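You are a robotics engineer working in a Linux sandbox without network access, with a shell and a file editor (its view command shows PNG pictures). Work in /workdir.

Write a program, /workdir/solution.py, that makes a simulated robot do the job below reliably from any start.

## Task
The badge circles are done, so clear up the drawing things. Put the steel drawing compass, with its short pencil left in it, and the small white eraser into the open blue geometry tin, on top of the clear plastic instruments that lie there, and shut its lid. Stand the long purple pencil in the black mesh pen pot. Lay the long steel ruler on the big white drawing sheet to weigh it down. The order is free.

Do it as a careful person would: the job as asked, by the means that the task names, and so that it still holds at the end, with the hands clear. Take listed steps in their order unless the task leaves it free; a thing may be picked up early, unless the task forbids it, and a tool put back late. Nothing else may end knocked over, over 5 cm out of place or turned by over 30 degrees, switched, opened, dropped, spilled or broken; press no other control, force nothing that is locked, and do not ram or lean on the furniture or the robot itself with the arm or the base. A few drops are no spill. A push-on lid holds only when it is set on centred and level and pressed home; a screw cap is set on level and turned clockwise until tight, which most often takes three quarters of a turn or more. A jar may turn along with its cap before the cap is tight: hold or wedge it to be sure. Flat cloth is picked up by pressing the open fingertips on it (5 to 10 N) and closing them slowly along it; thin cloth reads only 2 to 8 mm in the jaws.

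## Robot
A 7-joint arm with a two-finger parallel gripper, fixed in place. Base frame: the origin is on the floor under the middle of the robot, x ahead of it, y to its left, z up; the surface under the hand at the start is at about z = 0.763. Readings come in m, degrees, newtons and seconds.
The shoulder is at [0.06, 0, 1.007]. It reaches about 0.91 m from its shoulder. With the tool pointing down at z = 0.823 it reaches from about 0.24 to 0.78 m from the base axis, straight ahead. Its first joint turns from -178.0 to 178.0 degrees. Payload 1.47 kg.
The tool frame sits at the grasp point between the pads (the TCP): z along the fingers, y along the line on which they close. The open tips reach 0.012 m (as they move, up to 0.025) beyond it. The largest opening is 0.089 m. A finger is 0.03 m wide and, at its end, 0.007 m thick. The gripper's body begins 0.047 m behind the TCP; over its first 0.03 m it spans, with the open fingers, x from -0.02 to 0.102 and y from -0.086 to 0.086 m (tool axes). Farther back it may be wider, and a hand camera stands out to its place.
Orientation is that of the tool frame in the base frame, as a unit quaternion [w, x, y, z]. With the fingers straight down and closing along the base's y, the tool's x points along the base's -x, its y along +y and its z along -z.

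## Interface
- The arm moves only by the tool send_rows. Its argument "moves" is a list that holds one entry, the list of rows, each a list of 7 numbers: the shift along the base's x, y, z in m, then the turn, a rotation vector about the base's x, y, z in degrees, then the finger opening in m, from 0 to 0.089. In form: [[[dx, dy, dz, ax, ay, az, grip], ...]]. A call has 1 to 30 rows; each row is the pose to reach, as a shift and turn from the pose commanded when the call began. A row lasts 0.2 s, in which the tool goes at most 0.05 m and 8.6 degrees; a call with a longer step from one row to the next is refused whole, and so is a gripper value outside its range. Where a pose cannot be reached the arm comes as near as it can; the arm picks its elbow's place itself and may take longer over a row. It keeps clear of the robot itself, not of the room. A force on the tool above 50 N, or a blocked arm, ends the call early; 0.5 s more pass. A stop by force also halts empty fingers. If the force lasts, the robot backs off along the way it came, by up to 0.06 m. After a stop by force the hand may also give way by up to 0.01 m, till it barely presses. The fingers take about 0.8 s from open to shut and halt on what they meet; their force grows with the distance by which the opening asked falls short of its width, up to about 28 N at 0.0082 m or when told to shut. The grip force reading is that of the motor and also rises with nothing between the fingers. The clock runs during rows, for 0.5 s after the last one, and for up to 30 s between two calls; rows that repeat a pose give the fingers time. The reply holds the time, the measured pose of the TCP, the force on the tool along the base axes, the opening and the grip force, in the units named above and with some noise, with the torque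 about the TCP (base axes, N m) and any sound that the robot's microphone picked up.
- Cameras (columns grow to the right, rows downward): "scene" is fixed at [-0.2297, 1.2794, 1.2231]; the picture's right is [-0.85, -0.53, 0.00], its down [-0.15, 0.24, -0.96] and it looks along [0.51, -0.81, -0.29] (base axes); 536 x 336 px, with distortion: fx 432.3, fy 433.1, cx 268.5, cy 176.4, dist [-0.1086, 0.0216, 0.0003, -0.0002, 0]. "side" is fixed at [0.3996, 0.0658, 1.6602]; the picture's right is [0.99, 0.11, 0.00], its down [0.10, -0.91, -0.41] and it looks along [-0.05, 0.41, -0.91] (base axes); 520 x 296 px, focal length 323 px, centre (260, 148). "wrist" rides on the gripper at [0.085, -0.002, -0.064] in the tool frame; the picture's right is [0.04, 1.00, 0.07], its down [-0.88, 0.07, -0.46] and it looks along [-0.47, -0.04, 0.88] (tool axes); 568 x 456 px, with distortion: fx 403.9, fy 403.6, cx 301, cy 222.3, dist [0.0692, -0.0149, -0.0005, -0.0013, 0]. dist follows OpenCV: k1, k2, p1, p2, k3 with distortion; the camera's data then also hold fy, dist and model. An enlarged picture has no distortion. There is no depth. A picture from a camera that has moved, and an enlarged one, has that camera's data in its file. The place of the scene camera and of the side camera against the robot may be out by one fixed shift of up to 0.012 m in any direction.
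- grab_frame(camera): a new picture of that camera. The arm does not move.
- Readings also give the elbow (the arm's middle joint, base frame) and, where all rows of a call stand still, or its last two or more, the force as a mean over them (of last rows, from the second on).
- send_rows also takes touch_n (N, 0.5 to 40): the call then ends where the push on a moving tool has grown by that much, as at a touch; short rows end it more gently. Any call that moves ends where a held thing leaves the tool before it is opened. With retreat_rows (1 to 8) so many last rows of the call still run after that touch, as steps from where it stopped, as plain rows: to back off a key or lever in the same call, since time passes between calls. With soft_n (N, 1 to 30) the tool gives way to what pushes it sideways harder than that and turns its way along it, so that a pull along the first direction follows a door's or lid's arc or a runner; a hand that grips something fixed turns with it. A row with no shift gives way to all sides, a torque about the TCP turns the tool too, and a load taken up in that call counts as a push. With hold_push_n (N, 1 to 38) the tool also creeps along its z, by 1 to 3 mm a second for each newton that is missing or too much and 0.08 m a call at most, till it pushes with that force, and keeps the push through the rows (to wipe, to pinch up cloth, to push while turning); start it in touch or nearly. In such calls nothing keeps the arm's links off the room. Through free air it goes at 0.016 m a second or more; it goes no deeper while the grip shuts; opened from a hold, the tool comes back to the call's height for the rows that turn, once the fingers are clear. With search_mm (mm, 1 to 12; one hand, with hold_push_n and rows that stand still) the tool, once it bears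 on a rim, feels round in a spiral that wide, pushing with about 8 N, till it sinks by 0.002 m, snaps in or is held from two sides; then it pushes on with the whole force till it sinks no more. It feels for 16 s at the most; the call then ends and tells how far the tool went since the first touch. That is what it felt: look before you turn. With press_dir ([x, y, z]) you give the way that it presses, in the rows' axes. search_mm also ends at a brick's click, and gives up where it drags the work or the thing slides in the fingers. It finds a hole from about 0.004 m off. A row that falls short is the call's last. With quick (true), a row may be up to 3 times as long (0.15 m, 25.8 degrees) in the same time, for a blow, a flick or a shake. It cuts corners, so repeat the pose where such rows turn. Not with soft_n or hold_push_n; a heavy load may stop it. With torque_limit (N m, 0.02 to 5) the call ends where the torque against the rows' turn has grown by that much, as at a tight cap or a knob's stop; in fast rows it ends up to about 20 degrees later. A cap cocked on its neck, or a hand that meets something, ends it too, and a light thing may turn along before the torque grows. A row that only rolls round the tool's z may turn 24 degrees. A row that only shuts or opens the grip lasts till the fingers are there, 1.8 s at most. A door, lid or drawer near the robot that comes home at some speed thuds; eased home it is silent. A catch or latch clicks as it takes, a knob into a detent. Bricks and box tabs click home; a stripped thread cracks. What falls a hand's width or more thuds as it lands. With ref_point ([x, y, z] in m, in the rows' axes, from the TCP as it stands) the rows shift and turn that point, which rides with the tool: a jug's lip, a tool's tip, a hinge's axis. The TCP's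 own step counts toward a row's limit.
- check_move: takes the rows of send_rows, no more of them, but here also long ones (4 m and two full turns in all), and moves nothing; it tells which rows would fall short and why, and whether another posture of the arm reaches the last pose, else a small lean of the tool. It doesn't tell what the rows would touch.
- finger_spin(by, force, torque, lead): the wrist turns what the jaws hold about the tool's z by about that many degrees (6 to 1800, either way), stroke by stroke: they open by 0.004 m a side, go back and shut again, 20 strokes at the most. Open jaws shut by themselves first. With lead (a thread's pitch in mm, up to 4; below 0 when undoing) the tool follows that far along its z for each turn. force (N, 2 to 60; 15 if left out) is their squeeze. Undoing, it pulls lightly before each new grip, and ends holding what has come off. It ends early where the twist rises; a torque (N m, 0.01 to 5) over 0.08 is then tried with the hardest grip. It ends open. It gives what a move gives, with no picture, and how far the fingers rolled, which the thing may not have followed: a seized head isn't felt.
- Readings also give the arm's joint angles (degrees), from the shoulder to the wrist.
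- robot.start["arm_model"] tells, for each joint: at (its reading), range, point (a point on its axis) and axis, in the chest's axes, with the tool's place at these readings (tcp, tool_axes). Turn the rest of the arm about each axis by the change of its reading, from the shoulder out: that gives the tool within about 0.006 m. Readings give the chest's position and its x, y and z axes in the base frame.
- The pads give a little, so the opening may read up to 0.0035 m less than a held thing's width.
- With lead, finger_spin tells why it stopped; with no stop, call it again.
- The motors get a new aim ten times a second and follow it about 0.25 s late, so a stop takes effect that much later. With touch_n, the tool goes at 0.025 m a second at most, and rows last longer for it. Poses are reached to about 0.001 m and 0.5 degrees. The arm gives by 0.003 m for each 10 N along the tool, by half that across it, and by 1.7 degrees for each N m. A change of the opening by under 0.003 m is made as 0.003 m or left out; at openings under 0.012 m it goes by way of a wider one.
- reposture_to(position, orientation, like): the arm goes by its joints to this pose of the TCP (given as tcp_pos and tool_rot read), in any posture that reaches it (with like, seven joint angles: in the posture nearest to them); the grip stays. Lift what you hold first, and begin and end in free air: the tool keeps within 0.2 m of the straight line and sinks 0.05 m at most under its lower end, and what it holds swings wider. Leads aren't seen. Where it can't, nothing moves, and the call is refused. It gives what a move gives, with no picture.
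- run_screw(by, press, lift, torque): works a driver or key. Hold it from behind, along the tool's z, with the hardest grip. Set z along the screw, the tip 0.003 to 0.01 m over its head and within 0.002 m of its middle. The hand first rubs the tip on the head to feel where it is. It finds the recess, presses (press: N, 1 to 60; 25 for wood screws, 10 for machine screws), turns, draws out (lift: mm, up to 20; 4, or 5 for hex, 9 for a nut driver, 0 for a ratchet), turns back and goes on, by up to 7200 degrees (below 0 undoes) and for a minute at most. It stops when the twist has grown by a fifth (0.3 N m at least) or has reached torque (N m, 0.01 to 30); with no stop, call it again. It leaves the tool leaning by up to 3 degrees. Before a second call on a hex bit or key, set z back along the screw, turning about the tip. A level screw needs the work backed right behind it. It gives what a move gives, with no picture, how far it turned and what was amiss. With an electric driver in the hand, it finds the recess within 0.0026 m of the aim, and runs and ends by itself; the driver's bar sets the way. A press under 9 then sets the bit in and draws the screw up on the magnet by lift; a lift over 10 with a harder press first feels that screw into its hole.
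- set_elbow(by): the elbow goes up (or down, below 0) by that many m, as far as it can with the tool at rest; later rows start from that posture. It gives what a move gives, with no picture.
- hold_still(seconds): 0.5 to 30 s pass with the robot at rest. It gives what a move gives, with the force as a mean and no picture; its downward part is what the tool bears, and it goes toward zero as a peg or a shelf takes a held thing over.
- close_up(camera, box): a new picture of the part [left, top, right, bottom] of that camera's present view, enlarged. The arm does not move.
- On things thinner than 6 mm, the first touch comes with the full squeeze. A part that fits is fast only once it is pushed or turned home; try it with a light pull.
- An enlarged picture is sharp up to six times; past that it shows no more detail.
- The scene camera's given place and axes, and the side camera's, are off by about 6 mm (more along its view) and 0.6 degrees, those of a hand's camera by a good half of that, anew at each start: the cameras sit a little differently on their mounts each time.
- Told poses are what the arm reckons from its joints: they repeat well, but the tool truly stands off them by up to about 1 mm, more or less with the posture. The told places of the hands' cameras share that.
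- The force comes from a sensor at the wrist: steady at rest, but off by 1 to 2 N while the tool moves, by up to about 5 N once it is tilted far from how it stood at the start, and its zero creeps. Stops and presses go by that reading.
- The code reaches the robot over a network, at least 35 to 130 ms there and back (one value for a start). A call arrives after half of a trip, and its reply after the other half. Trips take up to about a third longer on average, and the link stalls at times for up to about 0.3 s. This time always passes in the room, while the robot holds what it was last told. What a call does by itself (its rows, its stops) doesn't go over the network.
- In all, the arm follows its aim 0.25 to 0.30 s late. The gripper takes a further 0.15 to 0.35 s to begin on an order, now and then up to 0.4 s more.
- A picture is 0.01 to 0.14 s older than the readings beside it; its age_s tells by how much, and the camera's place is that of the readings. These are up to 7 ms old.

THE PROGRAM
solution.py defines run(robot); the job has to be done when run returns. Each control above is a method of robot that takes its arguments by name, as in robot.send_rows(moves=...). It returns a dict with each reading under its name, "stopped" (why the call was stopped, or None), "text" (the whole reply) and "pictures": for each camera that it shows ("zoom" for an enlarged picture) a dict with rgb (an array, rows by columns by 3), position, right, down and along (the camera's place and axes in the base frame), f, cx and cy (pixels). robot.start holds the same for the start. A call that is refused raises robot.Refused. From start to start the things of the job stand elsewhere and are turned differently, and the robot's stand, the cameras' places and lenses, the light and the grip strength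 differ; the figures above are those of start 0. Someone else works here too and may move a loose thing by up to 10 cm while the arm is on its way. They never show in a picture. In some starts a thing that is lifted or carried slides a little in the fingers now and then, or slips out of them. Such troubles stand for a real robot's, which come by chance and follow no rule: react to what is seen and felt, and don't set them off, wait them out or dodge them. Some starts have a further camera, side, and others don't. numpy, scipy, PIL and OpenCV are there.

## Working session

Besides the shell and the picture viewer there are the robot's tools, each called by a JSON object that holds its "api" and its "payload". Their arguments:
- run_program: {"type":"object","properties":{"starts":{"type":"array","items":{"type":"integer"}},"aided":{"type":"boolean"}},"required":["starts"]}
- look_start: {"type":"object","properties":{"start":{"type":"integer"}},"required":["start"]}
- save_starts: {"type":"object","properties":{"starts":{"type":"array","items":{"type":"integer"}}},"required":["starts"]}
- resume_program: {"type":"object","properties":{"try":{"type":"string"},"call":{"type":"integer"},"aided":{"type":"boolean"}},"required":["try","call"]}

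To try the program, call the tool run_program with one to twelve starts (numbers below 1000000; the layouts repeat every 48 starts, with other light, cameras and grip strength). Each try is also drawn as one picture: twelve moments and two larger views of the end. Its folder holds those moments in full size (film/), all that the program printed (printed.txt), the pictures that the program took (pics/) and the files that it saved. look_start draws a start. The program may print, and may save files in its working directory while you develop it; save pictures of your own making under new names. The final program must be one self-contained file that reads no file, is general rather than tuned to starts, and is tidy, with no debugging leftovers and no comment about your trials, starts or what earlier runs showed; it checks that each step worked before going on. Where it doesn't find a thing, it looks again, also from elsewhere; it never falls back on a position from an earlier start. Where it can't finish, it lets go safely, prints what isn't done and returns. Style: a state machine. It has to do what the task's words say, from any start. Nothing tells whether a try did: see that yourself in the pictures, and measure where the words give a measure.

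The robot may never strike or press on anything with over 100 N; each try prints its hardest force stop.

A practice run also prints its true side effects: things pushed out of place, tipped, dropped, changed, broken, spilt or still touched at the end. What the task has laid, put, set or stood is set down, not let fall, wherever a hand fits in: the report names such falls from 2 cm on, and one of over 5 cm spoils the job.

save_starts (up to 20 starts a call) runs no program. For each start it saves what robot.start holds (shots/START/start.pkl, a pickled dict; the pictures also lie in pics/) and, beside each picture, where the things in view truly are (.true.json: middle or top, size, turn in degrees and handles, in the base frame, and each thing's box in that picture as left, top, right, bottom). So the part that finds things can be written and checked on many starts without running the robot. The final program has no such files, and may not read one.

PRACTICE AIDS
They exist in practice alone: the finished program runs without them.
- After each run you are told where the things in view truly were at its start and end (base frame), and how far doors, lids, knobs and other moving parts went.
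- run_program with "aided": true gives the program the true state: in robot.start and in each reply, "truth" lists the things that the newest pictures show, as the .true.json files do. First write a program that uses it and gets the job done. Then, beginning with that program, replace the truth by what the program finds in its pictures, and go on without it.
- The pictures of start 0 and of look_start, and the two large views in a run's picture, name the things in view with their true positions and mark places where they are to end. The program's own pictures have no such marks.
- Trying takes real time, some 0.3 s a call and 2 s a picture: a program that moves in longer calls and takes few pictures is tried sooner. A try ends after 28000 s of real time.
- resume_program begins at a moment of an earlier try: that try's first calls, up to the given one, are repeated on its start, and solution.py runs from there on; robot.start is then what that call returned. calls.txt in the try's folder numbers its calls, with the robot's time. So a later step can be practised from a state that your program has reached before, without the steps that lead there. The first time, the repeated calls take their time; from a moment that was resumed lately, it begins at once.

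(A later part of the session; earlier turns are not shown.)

```bash
cd /workdir && cat src/e_job.py
```

```text
# ------------------------------------------------------------- state machine

HOVER = 0.036           # height from which the hand goes straight down
ROUNDS = 16             # times that a chore is taken up before it is left undone
PATIENCE = 150          # setbacks after which the whole job is given up
LID_WIDE = 112          # the lid is leaned back this far to make room for the hand

GOALS = {"compass": "the compass is not in the tin",
         "eraser": "the eraser is not in the tin",
         "lid": "the tin's lid is not shut",
         "ruler": "the ruler is not on the drawing sheet",
         "pencil": "the long pencil is not in the pen pot"}

Grasp = namedtuple("Grasp", "pose width")
# With the tool in the pose rest, the held thing would lie at place.
Held = namedtuple("Held", "place rest width")


def pinch(point, yaw, pitch, width):
    """A grasp whose fingertips stand on the desk on both sides of a point."""
    heel = point - heading(yaw) * np.interp(pitch, (0, 24), (FINGER_HALF_WIDTH, 0.006))
    return Grasp(pose_with((-FINGER_HALF_WIDTH, 0, tip_reach(width + 0.016)), heel,
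                           tool(yaw, pitch)), width)


def outward_first(yaws, point):
    """The yaws, beginning with those that leave the wrist least twisted over a point."""
    return sorted(yaws, key=lambda yaw: abs(wrap(yaw - azimuth(point))))


class Job:
    """The state machine: each state is a method that returns the next state."""

    def __init__(self, robot):
        self.robot, self.arm = robot, Arm(robot)
        self.desk = Desk(self.arm)
        self.done, self.rounds = set(), Counter()
        self.chore = self.held = self.trouble = None
        self.eraser_end = -1    # the end of the tin that the compass leaves free
        self.tin_before = {}    # for a chore: a view of the tin without its thing, and the tin's place
        self.scoop, self.ruler_carried = None, False

    def run(self):
        state, setbacks = self.choose, 0
        while state and setbacks < PATIENCE:
            try:
                state = state()
            except (Setback, self.robot.Refused) as trouble:
                print(f"{self.chore}: {trouble}")
                self.trouble, setbacks = trouble, setbacks + 1
                state = self.put_down_here if state == self.set_aside else self.recover
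        for chore, complaint in GOALS.items():
            if chore not in self.done:
                print(f"Not done: {complaint}.")

    def choose(self):
        for self.chore, state in (("survey", self.survey), ("compass", self.make_room),
                                  ("eraser", self.make_room), ("lid", self.shut_lid),
                                  ("ruler", self.look_at_sheet), ("pencil", self.look_in_pot)):
            needs = {"survey": set(), "lid": {"compass", "eraser"}}.get(self.chore, {"survey"})
            if self.chore not in self.done and needs <= self.done and self.rounds[self.chore] < ROUNDS:
                self.rounds[self.chore] += 1
                return state
        return self.withdraw

    def tick_off(self):
        self.done.add(self.chore)
        return self.choose

    def survey(self):
        self.desk.survey()
        return self.tick_off

    def withdraw(self):
        self.arm.rise(max(0.0, self.desk.z + 0.28 - self.arm.pose.tcp[2]), step=0.03)

    def recover(self):
        """Gets the hand off the desk and sees whether it still holds its thing."""
        arm, desk = self.arm, self.desk
        if self.held:
            arm.set_grip(0)
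            # The ruler is too thin for the opening alone to tell that it is gone.
            if arm.opening < EMPTY and (arm.felt_slip or self.chore != "ruler"):
                desk.places[self.chore] = Place(arm.pose.world(desk.load).mean(axis=0), 0.0)
                self.forget_load()
        arm.rise(np.clip(desk.z + 0.075 - arm.pose.tcp[2], 0.0, HOVER))
        if isinstance(self.trouble, Stuck):
            self.withdraw()
            arm.straighten(arm.pose)
        if not self.held:
            return self.choose
        return self.aim_anew if isinstance(self.trouble, Moved) else self.set_aside

    def aim_anew(self):
        """Finds the place again that the held thing is to go to."""
        target, state = {"ruler": ("sheet", self.lay_ruler),
                         "pencil": ("pot", self.stand_pencil)}.get(self.chore,
                                                                   ("tin", self.lay_in_tin))
        self.desk.locate(target)
        return state

    def set_aside(self):
        """Takes the held thing to a bare spot, so that it can be picked up afresh."""
        place, spot = self.held.place, self.desk.bare_spot()
        aside = Place(spot, place.yaw + azimuth(spot) - azimuth(place.at))
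        self.desk.travel(self.held.rest.carried(place, aside).raised(HOVER))
        return self.put_down_here

    def put_down_here(self):
        arm, desk = self.arm, self.desk
        arm.feel_down(arm.pose.tcp[2] - desk.z, 2.5, step=0.0015)
        desk.places[self.chore] = Place(arm.pose.world(desk.load).mean(axis=0), 0.0)
        self.let_go(0.06, 0.003)
        arm.rise(0.05)
        return self.choose

    # Steps that several chores share.

    def take(self, place, grasps):
        """Picks a thing up with one of the grasps that are free and in reach."""
        arm, desk = self.arm, self.desk
        usable = (grasp for grasp in grasps if desk.is_clear([grasp.pose], grasp.width + 0.016)
                  and arm.reaches(grasp.pose.raised(HOVER + 0.005), grasp.pose))
        grasp = next(usable, None)
        if grasp is None:
            raise Setback("the hand cannot get at it")
        arm.grip = grasp.width + 0.016
        desk.travel(grasp.pose.raised(HOVER))
        if not desk.heights(place.body(), 0).any():
            desk.confirm(self.chore)
        self.touch_down(grasp.pose, 0.007, 3)
        if grasp.width > 0.01:
            arm.rise(tip_reach(grasp.width) - tip_reach(arm.opening) + 0.001)
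        arm.set_grip(0)
        if arm.stopped or abs(arm.opening - grasp.width) > 0.004:
            arm.set_grip(grasp.width + 0.016)
            raise Setback("the fingers missed it")
        self.hold(place, arm.pose)
        arm.move(arm.pose.raised(HOVER), step=0.01)

    def hold(self, place, rest):
        self.held, self.arm.felt_slip = Held(place, rest, self.arm.opening), False
        self.desk.load = rest.local(place.body()[::10])

    def check_hold(self):
        if self.arm.felt_slip or self.arm.opening < self.held.width - 0.004:
            raise Setback("it has slipped in the fingers")

    def forget_load(self):
        self.held, self.desk.load = None, np.empty((0, 3))

    def touch_down(self, pose, slack, force):
        """Lowers the tool until it touches, which has to be within slack of the pose."""
        self.arm.move(pose.raised(slack), step=0.004, touch_n=force + 2)
        if not self.arm.feel_down(2 * slack, force):
            raise Setback(f"no touch where one was due {self.arm.stopped}")

    def let_go(self, opening, rise):
        """Opens the fingers a little above what they would rub on."""
        self.arm.rise(rise)
        self.arm.set_grip(opening)
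        self.forget_load()

    # The tin.

    def lid_pose(self, tin, point, edge):
        """Upright fingers whose front (+1) or back (-1) edge has its tip at a point."""
        return pose_with((edge * FINGER_HALF_WIDTH, 0, tip_reach(self.arm.grip)), point,
                         tool(tin.yaw - 90))

    def make_room(self):
        """Leans the lid well back, so that the hand fits over the tin."""
        tin = self.desk.locate("tin")
        if self.desk.lid < 60:
            raise Setback("the tin is not open")
        if self.desk.lid < LID_WIDE - 6:
            self.arm.grip = 0.04
            start, end = (self.lid_pose(tin, lid_point(tin, angle, TIN_WIDTH, proud) - UP * 0.015, -1)
                          for angle, proud in ((self.desk.lid, -0.028), (LID_WIDE, -0.007)))
            self.desk.travel(start.raised(0.05))
            self.desk.confirm("tin")
            self.arm.move(start, step=0.005, touch_n=5)
            self.arm.move(end, start, step=0.005)
            self.desk.locate("tin")
            if self.desk.lid < LID_WIDE - 9:
                raise Setback("the lid did not lean back")
        return self.look_in_tin

    def look_in_tin(self):
        """Sees whether the thing lies well in the tin, or else where it has to be picked up."""
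        desk, tin = self.desk, self.desk.places["tin"]
        pick = self.pick_compass if self.chore == "compass" else self.pick_eraser
        desk.view.mark_changes(tin, *self.tin_before.setdefault(self.chore, (desk.view, tin)))
        place = desk.seek(self.chore, tin.at, 0.1)
        x, y, _ = tin.local(place.body()).T
        outside = slab(TIN_LENGTH, TIN_WIDTH)(x, y) > 0
        if place.score < 0.35 or outside.mean() > 0.8:
            desk.locate(self.chore)
            return pick
        desk.places[self.chore] = place
        if outside.any():
            return pick
        if self.chore == "compass":
            self.eraser_end = -np.sign(x.min() + x.max())
        elif np.sum(slab(0.036, 0.016)(*place.local(desk.places["compass"].body()).T[:2]) < 0) > 20:
            return pick
        return self.tick_off

    def pick_compass(self):
        compass = self.desk.places["compass"]
        head = compass.world([-0.002, 0, 0])
        self.take(compass, [pinch(head, yaw, pitch, 0.017) for pitch in (0, 8, 16, 24)
                            for yaw in outward_first((compass.yaw, compass.yaw + 180), head)])
        return self.lay_in_tin

    def pick_eraser(self):
        eraser = self.desk.places["eraser"]
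        self.take(eraser, [pinch(eraser.at, yaw, pitch, width) for pitch in (0, 8, 16, 24, 32, 40)
                           for turns, width in (((0, 180), 0.019), ((90, 270), 0.039))
                           for yaw in outward_first(np.add(eraser.yaw, turns), eraser.at)[:1]])
        return self.lay_in_tin

    def berths(self, tin):
        """The places in the tin that the held thing may take."""
        if self.chore == "eraser":
            spot = tin.world([0.063 * self.eraser_end, -0.002, 0.003])
            return [Place(spot, tin.yaw + angle) for angle in (90, 270)]
        body = self.held.place.local(self.held.place.body())
        pivot = [-0.056, -(body[:, 1].min() + body[:, 1].max()) / 2, 0]
        middles = [Place(tin.world([0, -0.003, 0.003]), tin.yaw + angle) for angle in (180, 0)]
        return [Place(middle.world(pivot), middle.yaw) for middle in middles]

    def lay_in_tin(self):
        arm, desk, tin = self.arm, self.desk, self.desk.places["tin"]
        poses = []
        for berth in self.berths(tin):
            pose = self.held.rest.carried(self.held.place, berth)
            if abs(pose.axes[:, 1] @ tin.across) > 0.7:
                pose = pose.turned(berth.at, tin.along, 6)     # knuckles away from the lid
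            elif pose.axes[:, 0] @ tin.across < 0:
                pitch = np.degrees(np.arcsin(pose.axes[2, 0]))
                pose = pose.turned(berth.at, pose.axes[:, 1], -pitch)
            else:
                continue                                       # the camera would meet the lid
            poses.append(pose)
        poses.sort(key=lambda pose: -pose.axes[:, 0] @ heading(azimuth(tin.at)))
        for pose in poses:
            over = pose.raised(HOVER)
            before = over.shifted(-0.07 * tin.across)
            if arm.reaches(before, over, pose):
                break
        else:
            raise Setback("the hand cannot reach into the tin")
        desk.travel(before)
        arm.move(over, step=0.012)
        desk.confirm("tin")
        self.check_hold()
        self.touch_down(pose, 0.014, 2.5)
        self.let_go(self.held.width + 0.009, 0.001)
        arm.move(arm.pose.raised(HOVER), before.raised(0.02), step=0.01)
        return self.choose

    def shut_lid(self):
        """Pushes the lid down along its arc and presses it until the catch clicks."""
        arm, desk = self.arm, self.desk
        tin = desk.locate("tin")
        arm.grip = 0.02
        behind = self.lid_pose(tin, lid_point(tin, desk.lid + 4, 0.08, 0.018), 1)
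        desk.travel(behind.raised(0.05).shifted(-0.08 * tin.across))
        desk.confirm("tin")
        arm.move(behind.raised(0.05))
        arm.move(behind, step=0.005, touch_n=5)
        arm.move(*(self.lid_pose(tin, lid_point(tin, angle, 0.078, 0.002), 1)
                   for angle in np.linspace(min(desk.lid, 85), 12, 8)), step=0.005, touch_n=10)
        arm.feel_down(0.03, 3)
        gap = arm.pose.tcp[2] - tip_reach(arm.opening) - desk.z - TIN_HEIGHT
        if gap > 0.012:
            raise Setback("something is in the way of the lid")
        clicked = arm.heard_click
        for force in (20, 30, 40):
            if not clicked:
                arm.feel_down(0.025, force)
                clicked = arm.heard_click
        arm.rise(0.04)
        if desk.locate("tin").shape is not SHUT_TIN or not clicked:
            raise Setback("the catch did not take")
        return self.tick_off

    # The ruler.

    def on_sheet(self, points):
        x, y, _ = self.desk.places["sheet"].local(points).T
        return slab(SHEET_LENGTH, SHEET_WIDTH)(x, y) < 0

    def look_at_sheet(self):
        """Sees whether the ruler lies on the sheet, from several sides as glare may hide it."""
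        desk, sheet = self.desk, self.desk.locate("sheet")
        for aside in (0, 0.12, -0.12) if self.ruler_carried else ():
            view = desk.look_at(sheet.world([aside, 0, 0]), 0.36) if aside else desk.view
            piece = search([view], RULER_PIECE, sheet.at, 0.06, desk.holds)
            line = piece.world(lattice(np.arange(-0.3, 0.3, 0.001), [0], [0]))
            steel = mosaic([view], "steel", line[None])[0][0] > 0
            overhang = 0.001 * np.count_nonzero(steel & ~self.on_sheet(line))
            if piece.score > 0.2 and abs(piece.local(sheet.at)[1]) < 0.07 and overhang < 0.09:
                return self.tick_off
        return self.size_up_ruler

    def size_up_ruler(self):
        ruler = self.desk.locate("ruler")
        if self.on_sheet(ruler.body()).mean() > 0.6:
            return self.tick_off
        self.scoop = Scoop(self.desk.edge, ruler)
        return self.pick_ruler if self.scoop.is_possible(self.desk) else self.slide_ruler

    def slide_ruler(self):
        """Slides the ruler under the fingertips until one end juts over the desk's edge."""
        arm, desk, ruler = self.arm, self.desk, self.desk.places["ruler"]
        desk.sweep(0.45, (92, 60, 28, -4))
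        desk.look_at(ruler.at, 0.42)
        whole_way = plan_slide(desk, ruler)
        for share, yaw in product((1, 0.7, 0.4, 0.2),
                                  outward_first(ruler.yaw + np.arange(0, 360, 22.5), ruler.at)):
            way = whole_way[:3 + int(share * len(whole_way))]
            poses = walk(pose_with((0, 0, tip_reach(0)), ruler.at, tool(yaw)), way, desk.edge.along)
            if desk.is_clear(poses, 0) and arm.reaches(*poses[::len(poses) // 12 + 1], poses[-1]):
                break
        else:
            raise Setback("the hand cannot lead it to the edge")
        arm.set_grip(0)
        desk.travel(poses[0].raised(HOVER))
        desk.confirm("ruler")
        self.touch_down(poses[0], 0.007, 3)
        arm.rise(-0.005)
        arm.move(*walk(arm.pose, way, desk.edge.along), step=0.0075)
        arm.rise(0.04)
        desk.places["ruler"] = way[-1]
        return self.choose

    def pick_ruler(self):
        arm, desk, scoop = self.arm, self.desk, self.scoop
        above, *approach, grip = scoop.route
        desk.scooped_at.append(scoop.ruler.at)
        arm.grip = SCOOP_OPENING
        desk.travel(above)
        desk.confirm("ruler")
        arm.move(*approach, step=0.02)
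        if arm.gets_to(grip, step=0.005, touch_n=5):
            arm.set_grip(0.02)
            arm.grip = 0
            arm.rise(0.004)
            arm.set_grip(0)
        if not EMPTY < arm.opening < 0.005:
            arm.set_grip(SCOOP_OPENING)
            arm.move(*approach[::-1], above, step=0.01)
            raise Setback("the fingers missed it")
        self.hold(scoop.ruler, scoop.pose(scoop.ruler))
        self.ruler_carried = True
        arm.move(grip.raised(0.035), above.raised(-0.01), step=0.006)
        return self.lay_ruler

    def lay_ruler(self):
        """Sets the ruler's long edge down on the sheet and lets it sink flat."""
        arm, desk, sheet = self.arm, self.desk, self.desk.places["sheet"]
        ruler = self.scoop.ruler
        for (angles, nearer), pitch in product((((33, 147, 213, 327), 0), ((0, 180), 0.05)),
                                               (80, 70, 60)):
            middle = sheet.at - heading(azimuth(sheet.at)) * nearer
            yaws = sorted(np.add(sheet.yaw, angles), key=lambda yaw: abs(wrap(yaw - ruler.yaw)))
            poses = (self.scoop.pose(Place(middle, yaw), pitch) for yaw in yaws)
            pose = next((pose for pose in poses if desk.is_clear([pose], 0.06)
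                         and arm.reaches(pose.raised(0.06), pose)), None)
            if pose:
                break
        else:
            raise Setback("the hand cannot reach the sheet")
        desk.travel(pose.raised(0.028))
        desk.confirm("sheet")
        self.check_hold()
        arm.gets_to(self.just_over_paper(pose, 0.012), step=0.003, touch_n=2.5)
        for opening in np.arange(0.012, 0.061, 0.008):
            arm.set_grip(opening)
            self.forget_load()
            arm.move(self.just_over_paper(pose, opening + 0.008), step=0.004)
        arm.rise(0.05)
        desk.places["ruler"] = Place(middle, 0.0)
        return self.choose

    def just_over_paper(self, pose, opening):
        """The pose at the height where the fingers, so far open, stay just off the sheet."""
        return pose.raised(self.desk.z + 0.004 - pose.world(hand_points(opening))[:, 2].min())

    # The pencil.

    def look_in_pot(self):
        """Sees whether the pencil's purple shows over the pot's floor."""
        desk = self.desk
        pot = desk.locate("pot")
        floor = desk_grid(pot.at + UP * 0.02, POT_RADIUS, 0.001)
        inside = np.linalg.norm((floor - pot.at)[..., :2], axis=-1) < POT_RADIUS - 0.003
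        purple = mosaic([desk.view], "purple", floor)[0][inside] > 0
        desk.pencil_stands = "pencil" in desk.places and np.count_nonzero(purple) > 40
        return self.tick_off if desk.pencil_stands else self.pick_pencil

    def pick_pencil(self):
        """Takes the pencil near one end, with the tool slanting towards the other."""
        pencil = self.desk.locate("pencil")
        self.take(pencil, [pinch(pencil.at - heading(yaw) * 0.055, yaw, pitch, 0.0077)
                           for pitch in (14, 24)
                           for yaw in outward_first((pencil.yaw, pencil.yaw + 180), pencil.at)])
        return self.stand_pencil

    def stand_pencil(self):
        arm, desk, rest = self.arm, self.desk, self.held.rest
        pot = desk.places["pot"]
        held_yaw = bearing(rest.axes[:, 0])
        end = self.held.place.at + heading(held_yaw) * PENCIL_LENGTH / 2 + UP * 0.004
        upright = rest.turned(end, rest.axes[:, 1], -74)
        for swivel in (-110, 110, -90, 90, -130, 130, -70, 70):
            yaw = azimuth(pot.at) + swivel
            foot = pot.at + heading(yaw) * 0.012 + UP * 0.004
            over, inside = (upright.carried(Place(end, held_yaw), Place(point, yaw))
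                            for point in (pot.at + UP * (POT_HEIGHT + 0.03), foot))
            if arm.reaches(over, inside):
                break
        else:
            raise Setback("the hand cannot reach over the pot")
        desk.travel(over)
        self.check_hold()
        self.touch_down(inside, 0.022, 2)
        if not rim_hides_pencil(desk.look(), pot):
            desk.miss("pot")
        arm.move(arm.pose.raised(0.001).turned(foot, arm.pose.axes[:, 1], 8), step=0.004)
        self.let_go(0.04, 0.0)
        desk.pencil_stands = True
        arm.move(arm.pose.shifted(-0.06 * arm.pose.axes[:, 2]).raised(0.05), step=0.02)
        desk.places["pencil"] = pot
        return self.choose


def run(robot):
    Job(robot).run()
```

```bash
cd /workdir && cat dev/debug.py; cat tools/rep.sh; ls runs | tail -5; df -h /workdir | tail -1
```

```text
# ===== development harness (not part of the solution) =====
import pickle as _pk, time as _tm, functools as _ft
np.set_printoptions(precision=4, suppress=True, linewidth=200)
_LOG=open('log.txt','w'); _D=[]; _TR={}; _ST={'state':'', 'n':0, 't':0}
def _log(*a): print(f"[{_ST['n']} {_ST['t']:.0f}s]",*a,file=_LOG,flush=True)
class _Robot:
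    def __init__(s,r): s._r=r; s.start=r.start; s.Refused=r.Refused; s._note(r.start)
    def _note(s,o):
        for t in o.get('truth',[]) or []:
            k=t['name']+('_top' if 'top' in t else ''); old=_TR.get(k); _TR[k]=t
            if old and 'centre' in t and k in('drawing compass','eraser','long pencil','steel ruler','pen pot','geometry tin','drawing sheet'):
                d=np.subtract(t['centre'],old['centre']); job=_ST.get('job')
                if np.linalg.norm(d)>0.006 and not (job and job.chore in k and (job.held or _ST['state'] in('slide_ruler',))): _log('MOVED',k,d,'now',t['centre'],'tcp',o.get('tcp_pos'),'last seen at call',old['_n'])
            t['_n']=_ST['n']
    def __getattr__(s,k):
        f=getattr(s._r,k)
        def g(**kw):
            _ST['n']+=1
            job=_ST.get('job'); key=job and job.held and 'drop '+job.chore; drop=k=='send_rows' and key in _F and _ST['state'] in('lay_in_tin','lay_ruler','stand_pencil')
            if drop:
                _F.remove(key); rows=kw['moves'][0]; rows=rows[:max(1,int(len(rows)*_RNG.uniform(0,0.15 if job.chore=='pencil' else 1)))]
                f(moves=[rows]); f(moves=[[[0]*6+[0.05]]]); kw=dict(moves=[[[0]*7]]); _ST['n']+=2; _log('PRINT FAULT',key)
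            o=f(**kw)
            if drop: o['stopped']='stopped: the held thing left the tool'
            s._note(o); _ST['t']=o.get('t',_ST['t'])
            if k=='check_move' and 'would fall short' in o: _log('   unreachable',o['text'][:150])
            if 'tcp_pos' in o: _log('   .',k,len(kw.get('moves',[[]])[0]),kw.get('touch_n',''),o['tcp_pos'],'w',o['grip_width'],'f',o['force'],o['wrist_torque'] if _inhand(o) else '',_inhand(o),'q',[round(q) for q in o['joint angles']],(o.get('stopped') or '')[:70],[l for l in o['text'].split('\n') if 'heard' in l] or '')
            return o
        return g
def _inhand(o):
    job=_ST.get('job')
    if not (job and job.held): return ''
    R=Rotation.from_quat(np.roll(o['tool_rot'],-1)).as_matrix()
    t=_TR.get({'compass':'drawing compass','eraser':'eraser','pencil':'long pencil','ruler':'steel ruler'}[job.chore])
    return 'in hand '+str(np.round((np.array(t['centre'])-o['tcp_pos'])@R*1000))+('' if t['_n']==_ST['n'] else 'OLD')
def _truth(k):
    T=_TR
    try:
        if k=='compass': return np.array(T['compass head']['centre']),T['drawing compass']['yaw']+71.5
        if k=='sheet': c=np.array(T['drawing sheet']['own_corners']); return c.mean(0),bearing(c[1]-c[0])
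        t=T[{'tin':'geometry tin inside_top','eraser':'eraser','pencil':'long pencil','ruler':'steel ruler','pot':'pen pot_top'}[k]]
        return np.array(t.get('centre',t.get('top'))),t['yaw']
    except KeyError: return np.zeros(3),0
def _err(k,p):
    c,y=_truth(k); per=(p.shape.period if p.shape else 0) or 1e-9
    return f"{k} at {p.at[:2]} yaw {p.yaw:.0f} err {distance(p.at,c)*1000:.1f}mm {(p.yaw-y+per/2)%per-per/2:.0f}d score {p.score:.2f} seen {p.seen:.2f}"
def _wrap(cls,name,after=None,before=None):
    f=getattr(cls,name)
    @_ft.wraps(f)
    def g(self,*a,**k):
        if before: before(self,*a)
        r=f(self,*a,**k)
        if after: after(self,r,*a)
        return r
    setattr(cls,name,g)
def _snap(arm,P):
    _D.append(dict(tag=_ST['state'],sub=_ST.get('sub'),n=_ST['n'],P=dict(P,rgb=cv2.imencode('.png',P['rgb'])[1]),p=arm.pose.tcp,R=arm.pose.axes,w=arm.opening,truth=dict(_TR),known={k:(p.at,p.yaw) for k,p in _ST['job'].desk.places.items()}))
_wrap(Arm,'picture',_snap)
_wrap(Desk,'seek',lambda s,r,k,*a:_log(' seek',_ST['state'],_err(k,r)))
_wrap(Desk,'spot_in_overview',lambda s,r,k,*a:_log(' overview',_err(k,r)))
_wrap(Desk,'locate',None,lambda s,k,*a:_ST.update(sub='locate '+k))
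_wrap(Desk,'note',lambda s,r,k,*a:k=='tin' and _log(' lid',s.lid,_TR.get('geometry tin lid',{}).get('now')))
_wrap(Desk,'survey',lambda s,r:_log(' survey z',round(s.z,4),_TR.get('drawing sheet',{}).get('top_z'),s.optics.shift*1000,np.degrees(s.optics.twist),s.optics.white,'edge',s.edge.at@s.edge.along,s.edge.yaw))
_loc=Desk.locate
def _locate(s,k):
    p=_loc(s,k); key='move '+k; st=_ST['state']; job=_ST['job']
    if key in _F and k in('compass','eraser','pencil') or (key in _F and k=='ruler' and _RNG.random()<0.5) or ('move lid' in _F and st=='shut_lid'):
        _F.remove('move lid' if k=='tin' else key); p=_shift(s,k)
    return p
def _shift(s,k):
    p=s.places[k]; d=heading(_RNG.uniform(0,360))*_RNG.uniform(0.02,0.09); _log('PRINT FAULT move',k,d)
    s.places[k]=Place(p.at+d,p.yaw+_RNG.uniform(-15,15),p.shape,p.score); return s.places[k]
Desk.locate=_locate
def _held(j,r,*a):
    k={'ruler':'sheet','pencil':'pot'}.get(j.chore,'tin')
    if 'move '+k in _F and (j.chore!='compass' or _RNG.random()<0.5): _F.remove('move '+k); _shift(j.desk,k)
_wrap(Job,'hold',_held)
_chk=Job.check_hold
def _check(j):
    if 'aside '+j.chore in _F: _F.remove('aside '+j.chore); raise Setback('FAULT aside')
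    _chk(j)
Job.check_hold=_check
_conf=Desk.confirm
def _confirm(s,k,*a):
    _ST['sub']='confirm '+k
    try: return _conf(s,k,*a)
    finally: _ST['sub']=None; _log(' confirm',_err(k,fit([s.view],s.places[k])),'known off',round(distance(s.places[k].at,_truth(k)[0])*1000))
Desk.confirm=_confirm
for _n in [n for n in vars(Job) if n not in('__init__','run') and callable(getattr(Job,n)) and getattr(Job,n).__code__.co_argcount==1 and n not in ('forget_load','check_hold','hold')]:
    _wrap(Job,_n,None,lambda s,_n=_n:(_ST.update(state=_n,sub=None),_log('STATE',_n,s.chore)))
_F=[]
def run(robot):
    global _RNG
    _RNG=np.random.default_rng(int(abs(np.sum(robot.start['pictures']['wrist']['position']))*1e5))
    for group in FAULTS: _F.append(str(_RNG.choice(group.split('|'))))
    t0=_tm.time(); job=_ST['job']=Job(_Robot(robot))
    import builtins
    globals()['print']=lambda *a,**k:(builtins.print(*a,**k) if k else (builtins.print(f"[{_ST['n']} {_ST['state']}]",*[str(x)[:130] for x in a]),_log('PRINT',*a)))
    job.done|=set(SKIP)
    try: job.run()
    finally:
        _pk.dump(dict(views=_D,optics=vars(job.desk.optics)),open('data.pkl','wb')); _log('END',job.done,dict(job.rounds),'real',round(_tm.time()-t0),'cpu',round(_tm.process_time()))
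#!/bin/bash
# short report of dev runs: tools/rep.sh 016
for d in /workdir/runs/$1_*; do echo "== $(basename $d) $(grep END $d/log.txt | sed 's/END {[^}]*}//' | tr -d \')"; grep 'MOVED\|PRINT' $d/log.txt | grep -v 'MOVED steel ruler \[[ -]*0.0\?0\?[0-9]* *[ -]*0.0\?0\?[0-9]* *[ -]*0.0[01][0-9]* *\]\|paper\|sketch\|pen cap\|safety' | cut -c1-170 | head -${2:-8}; done
026_start107
026_start96
026_start97
026_start98
026_start99
/dev/vda        252G  5.8G   76G   8% /
```

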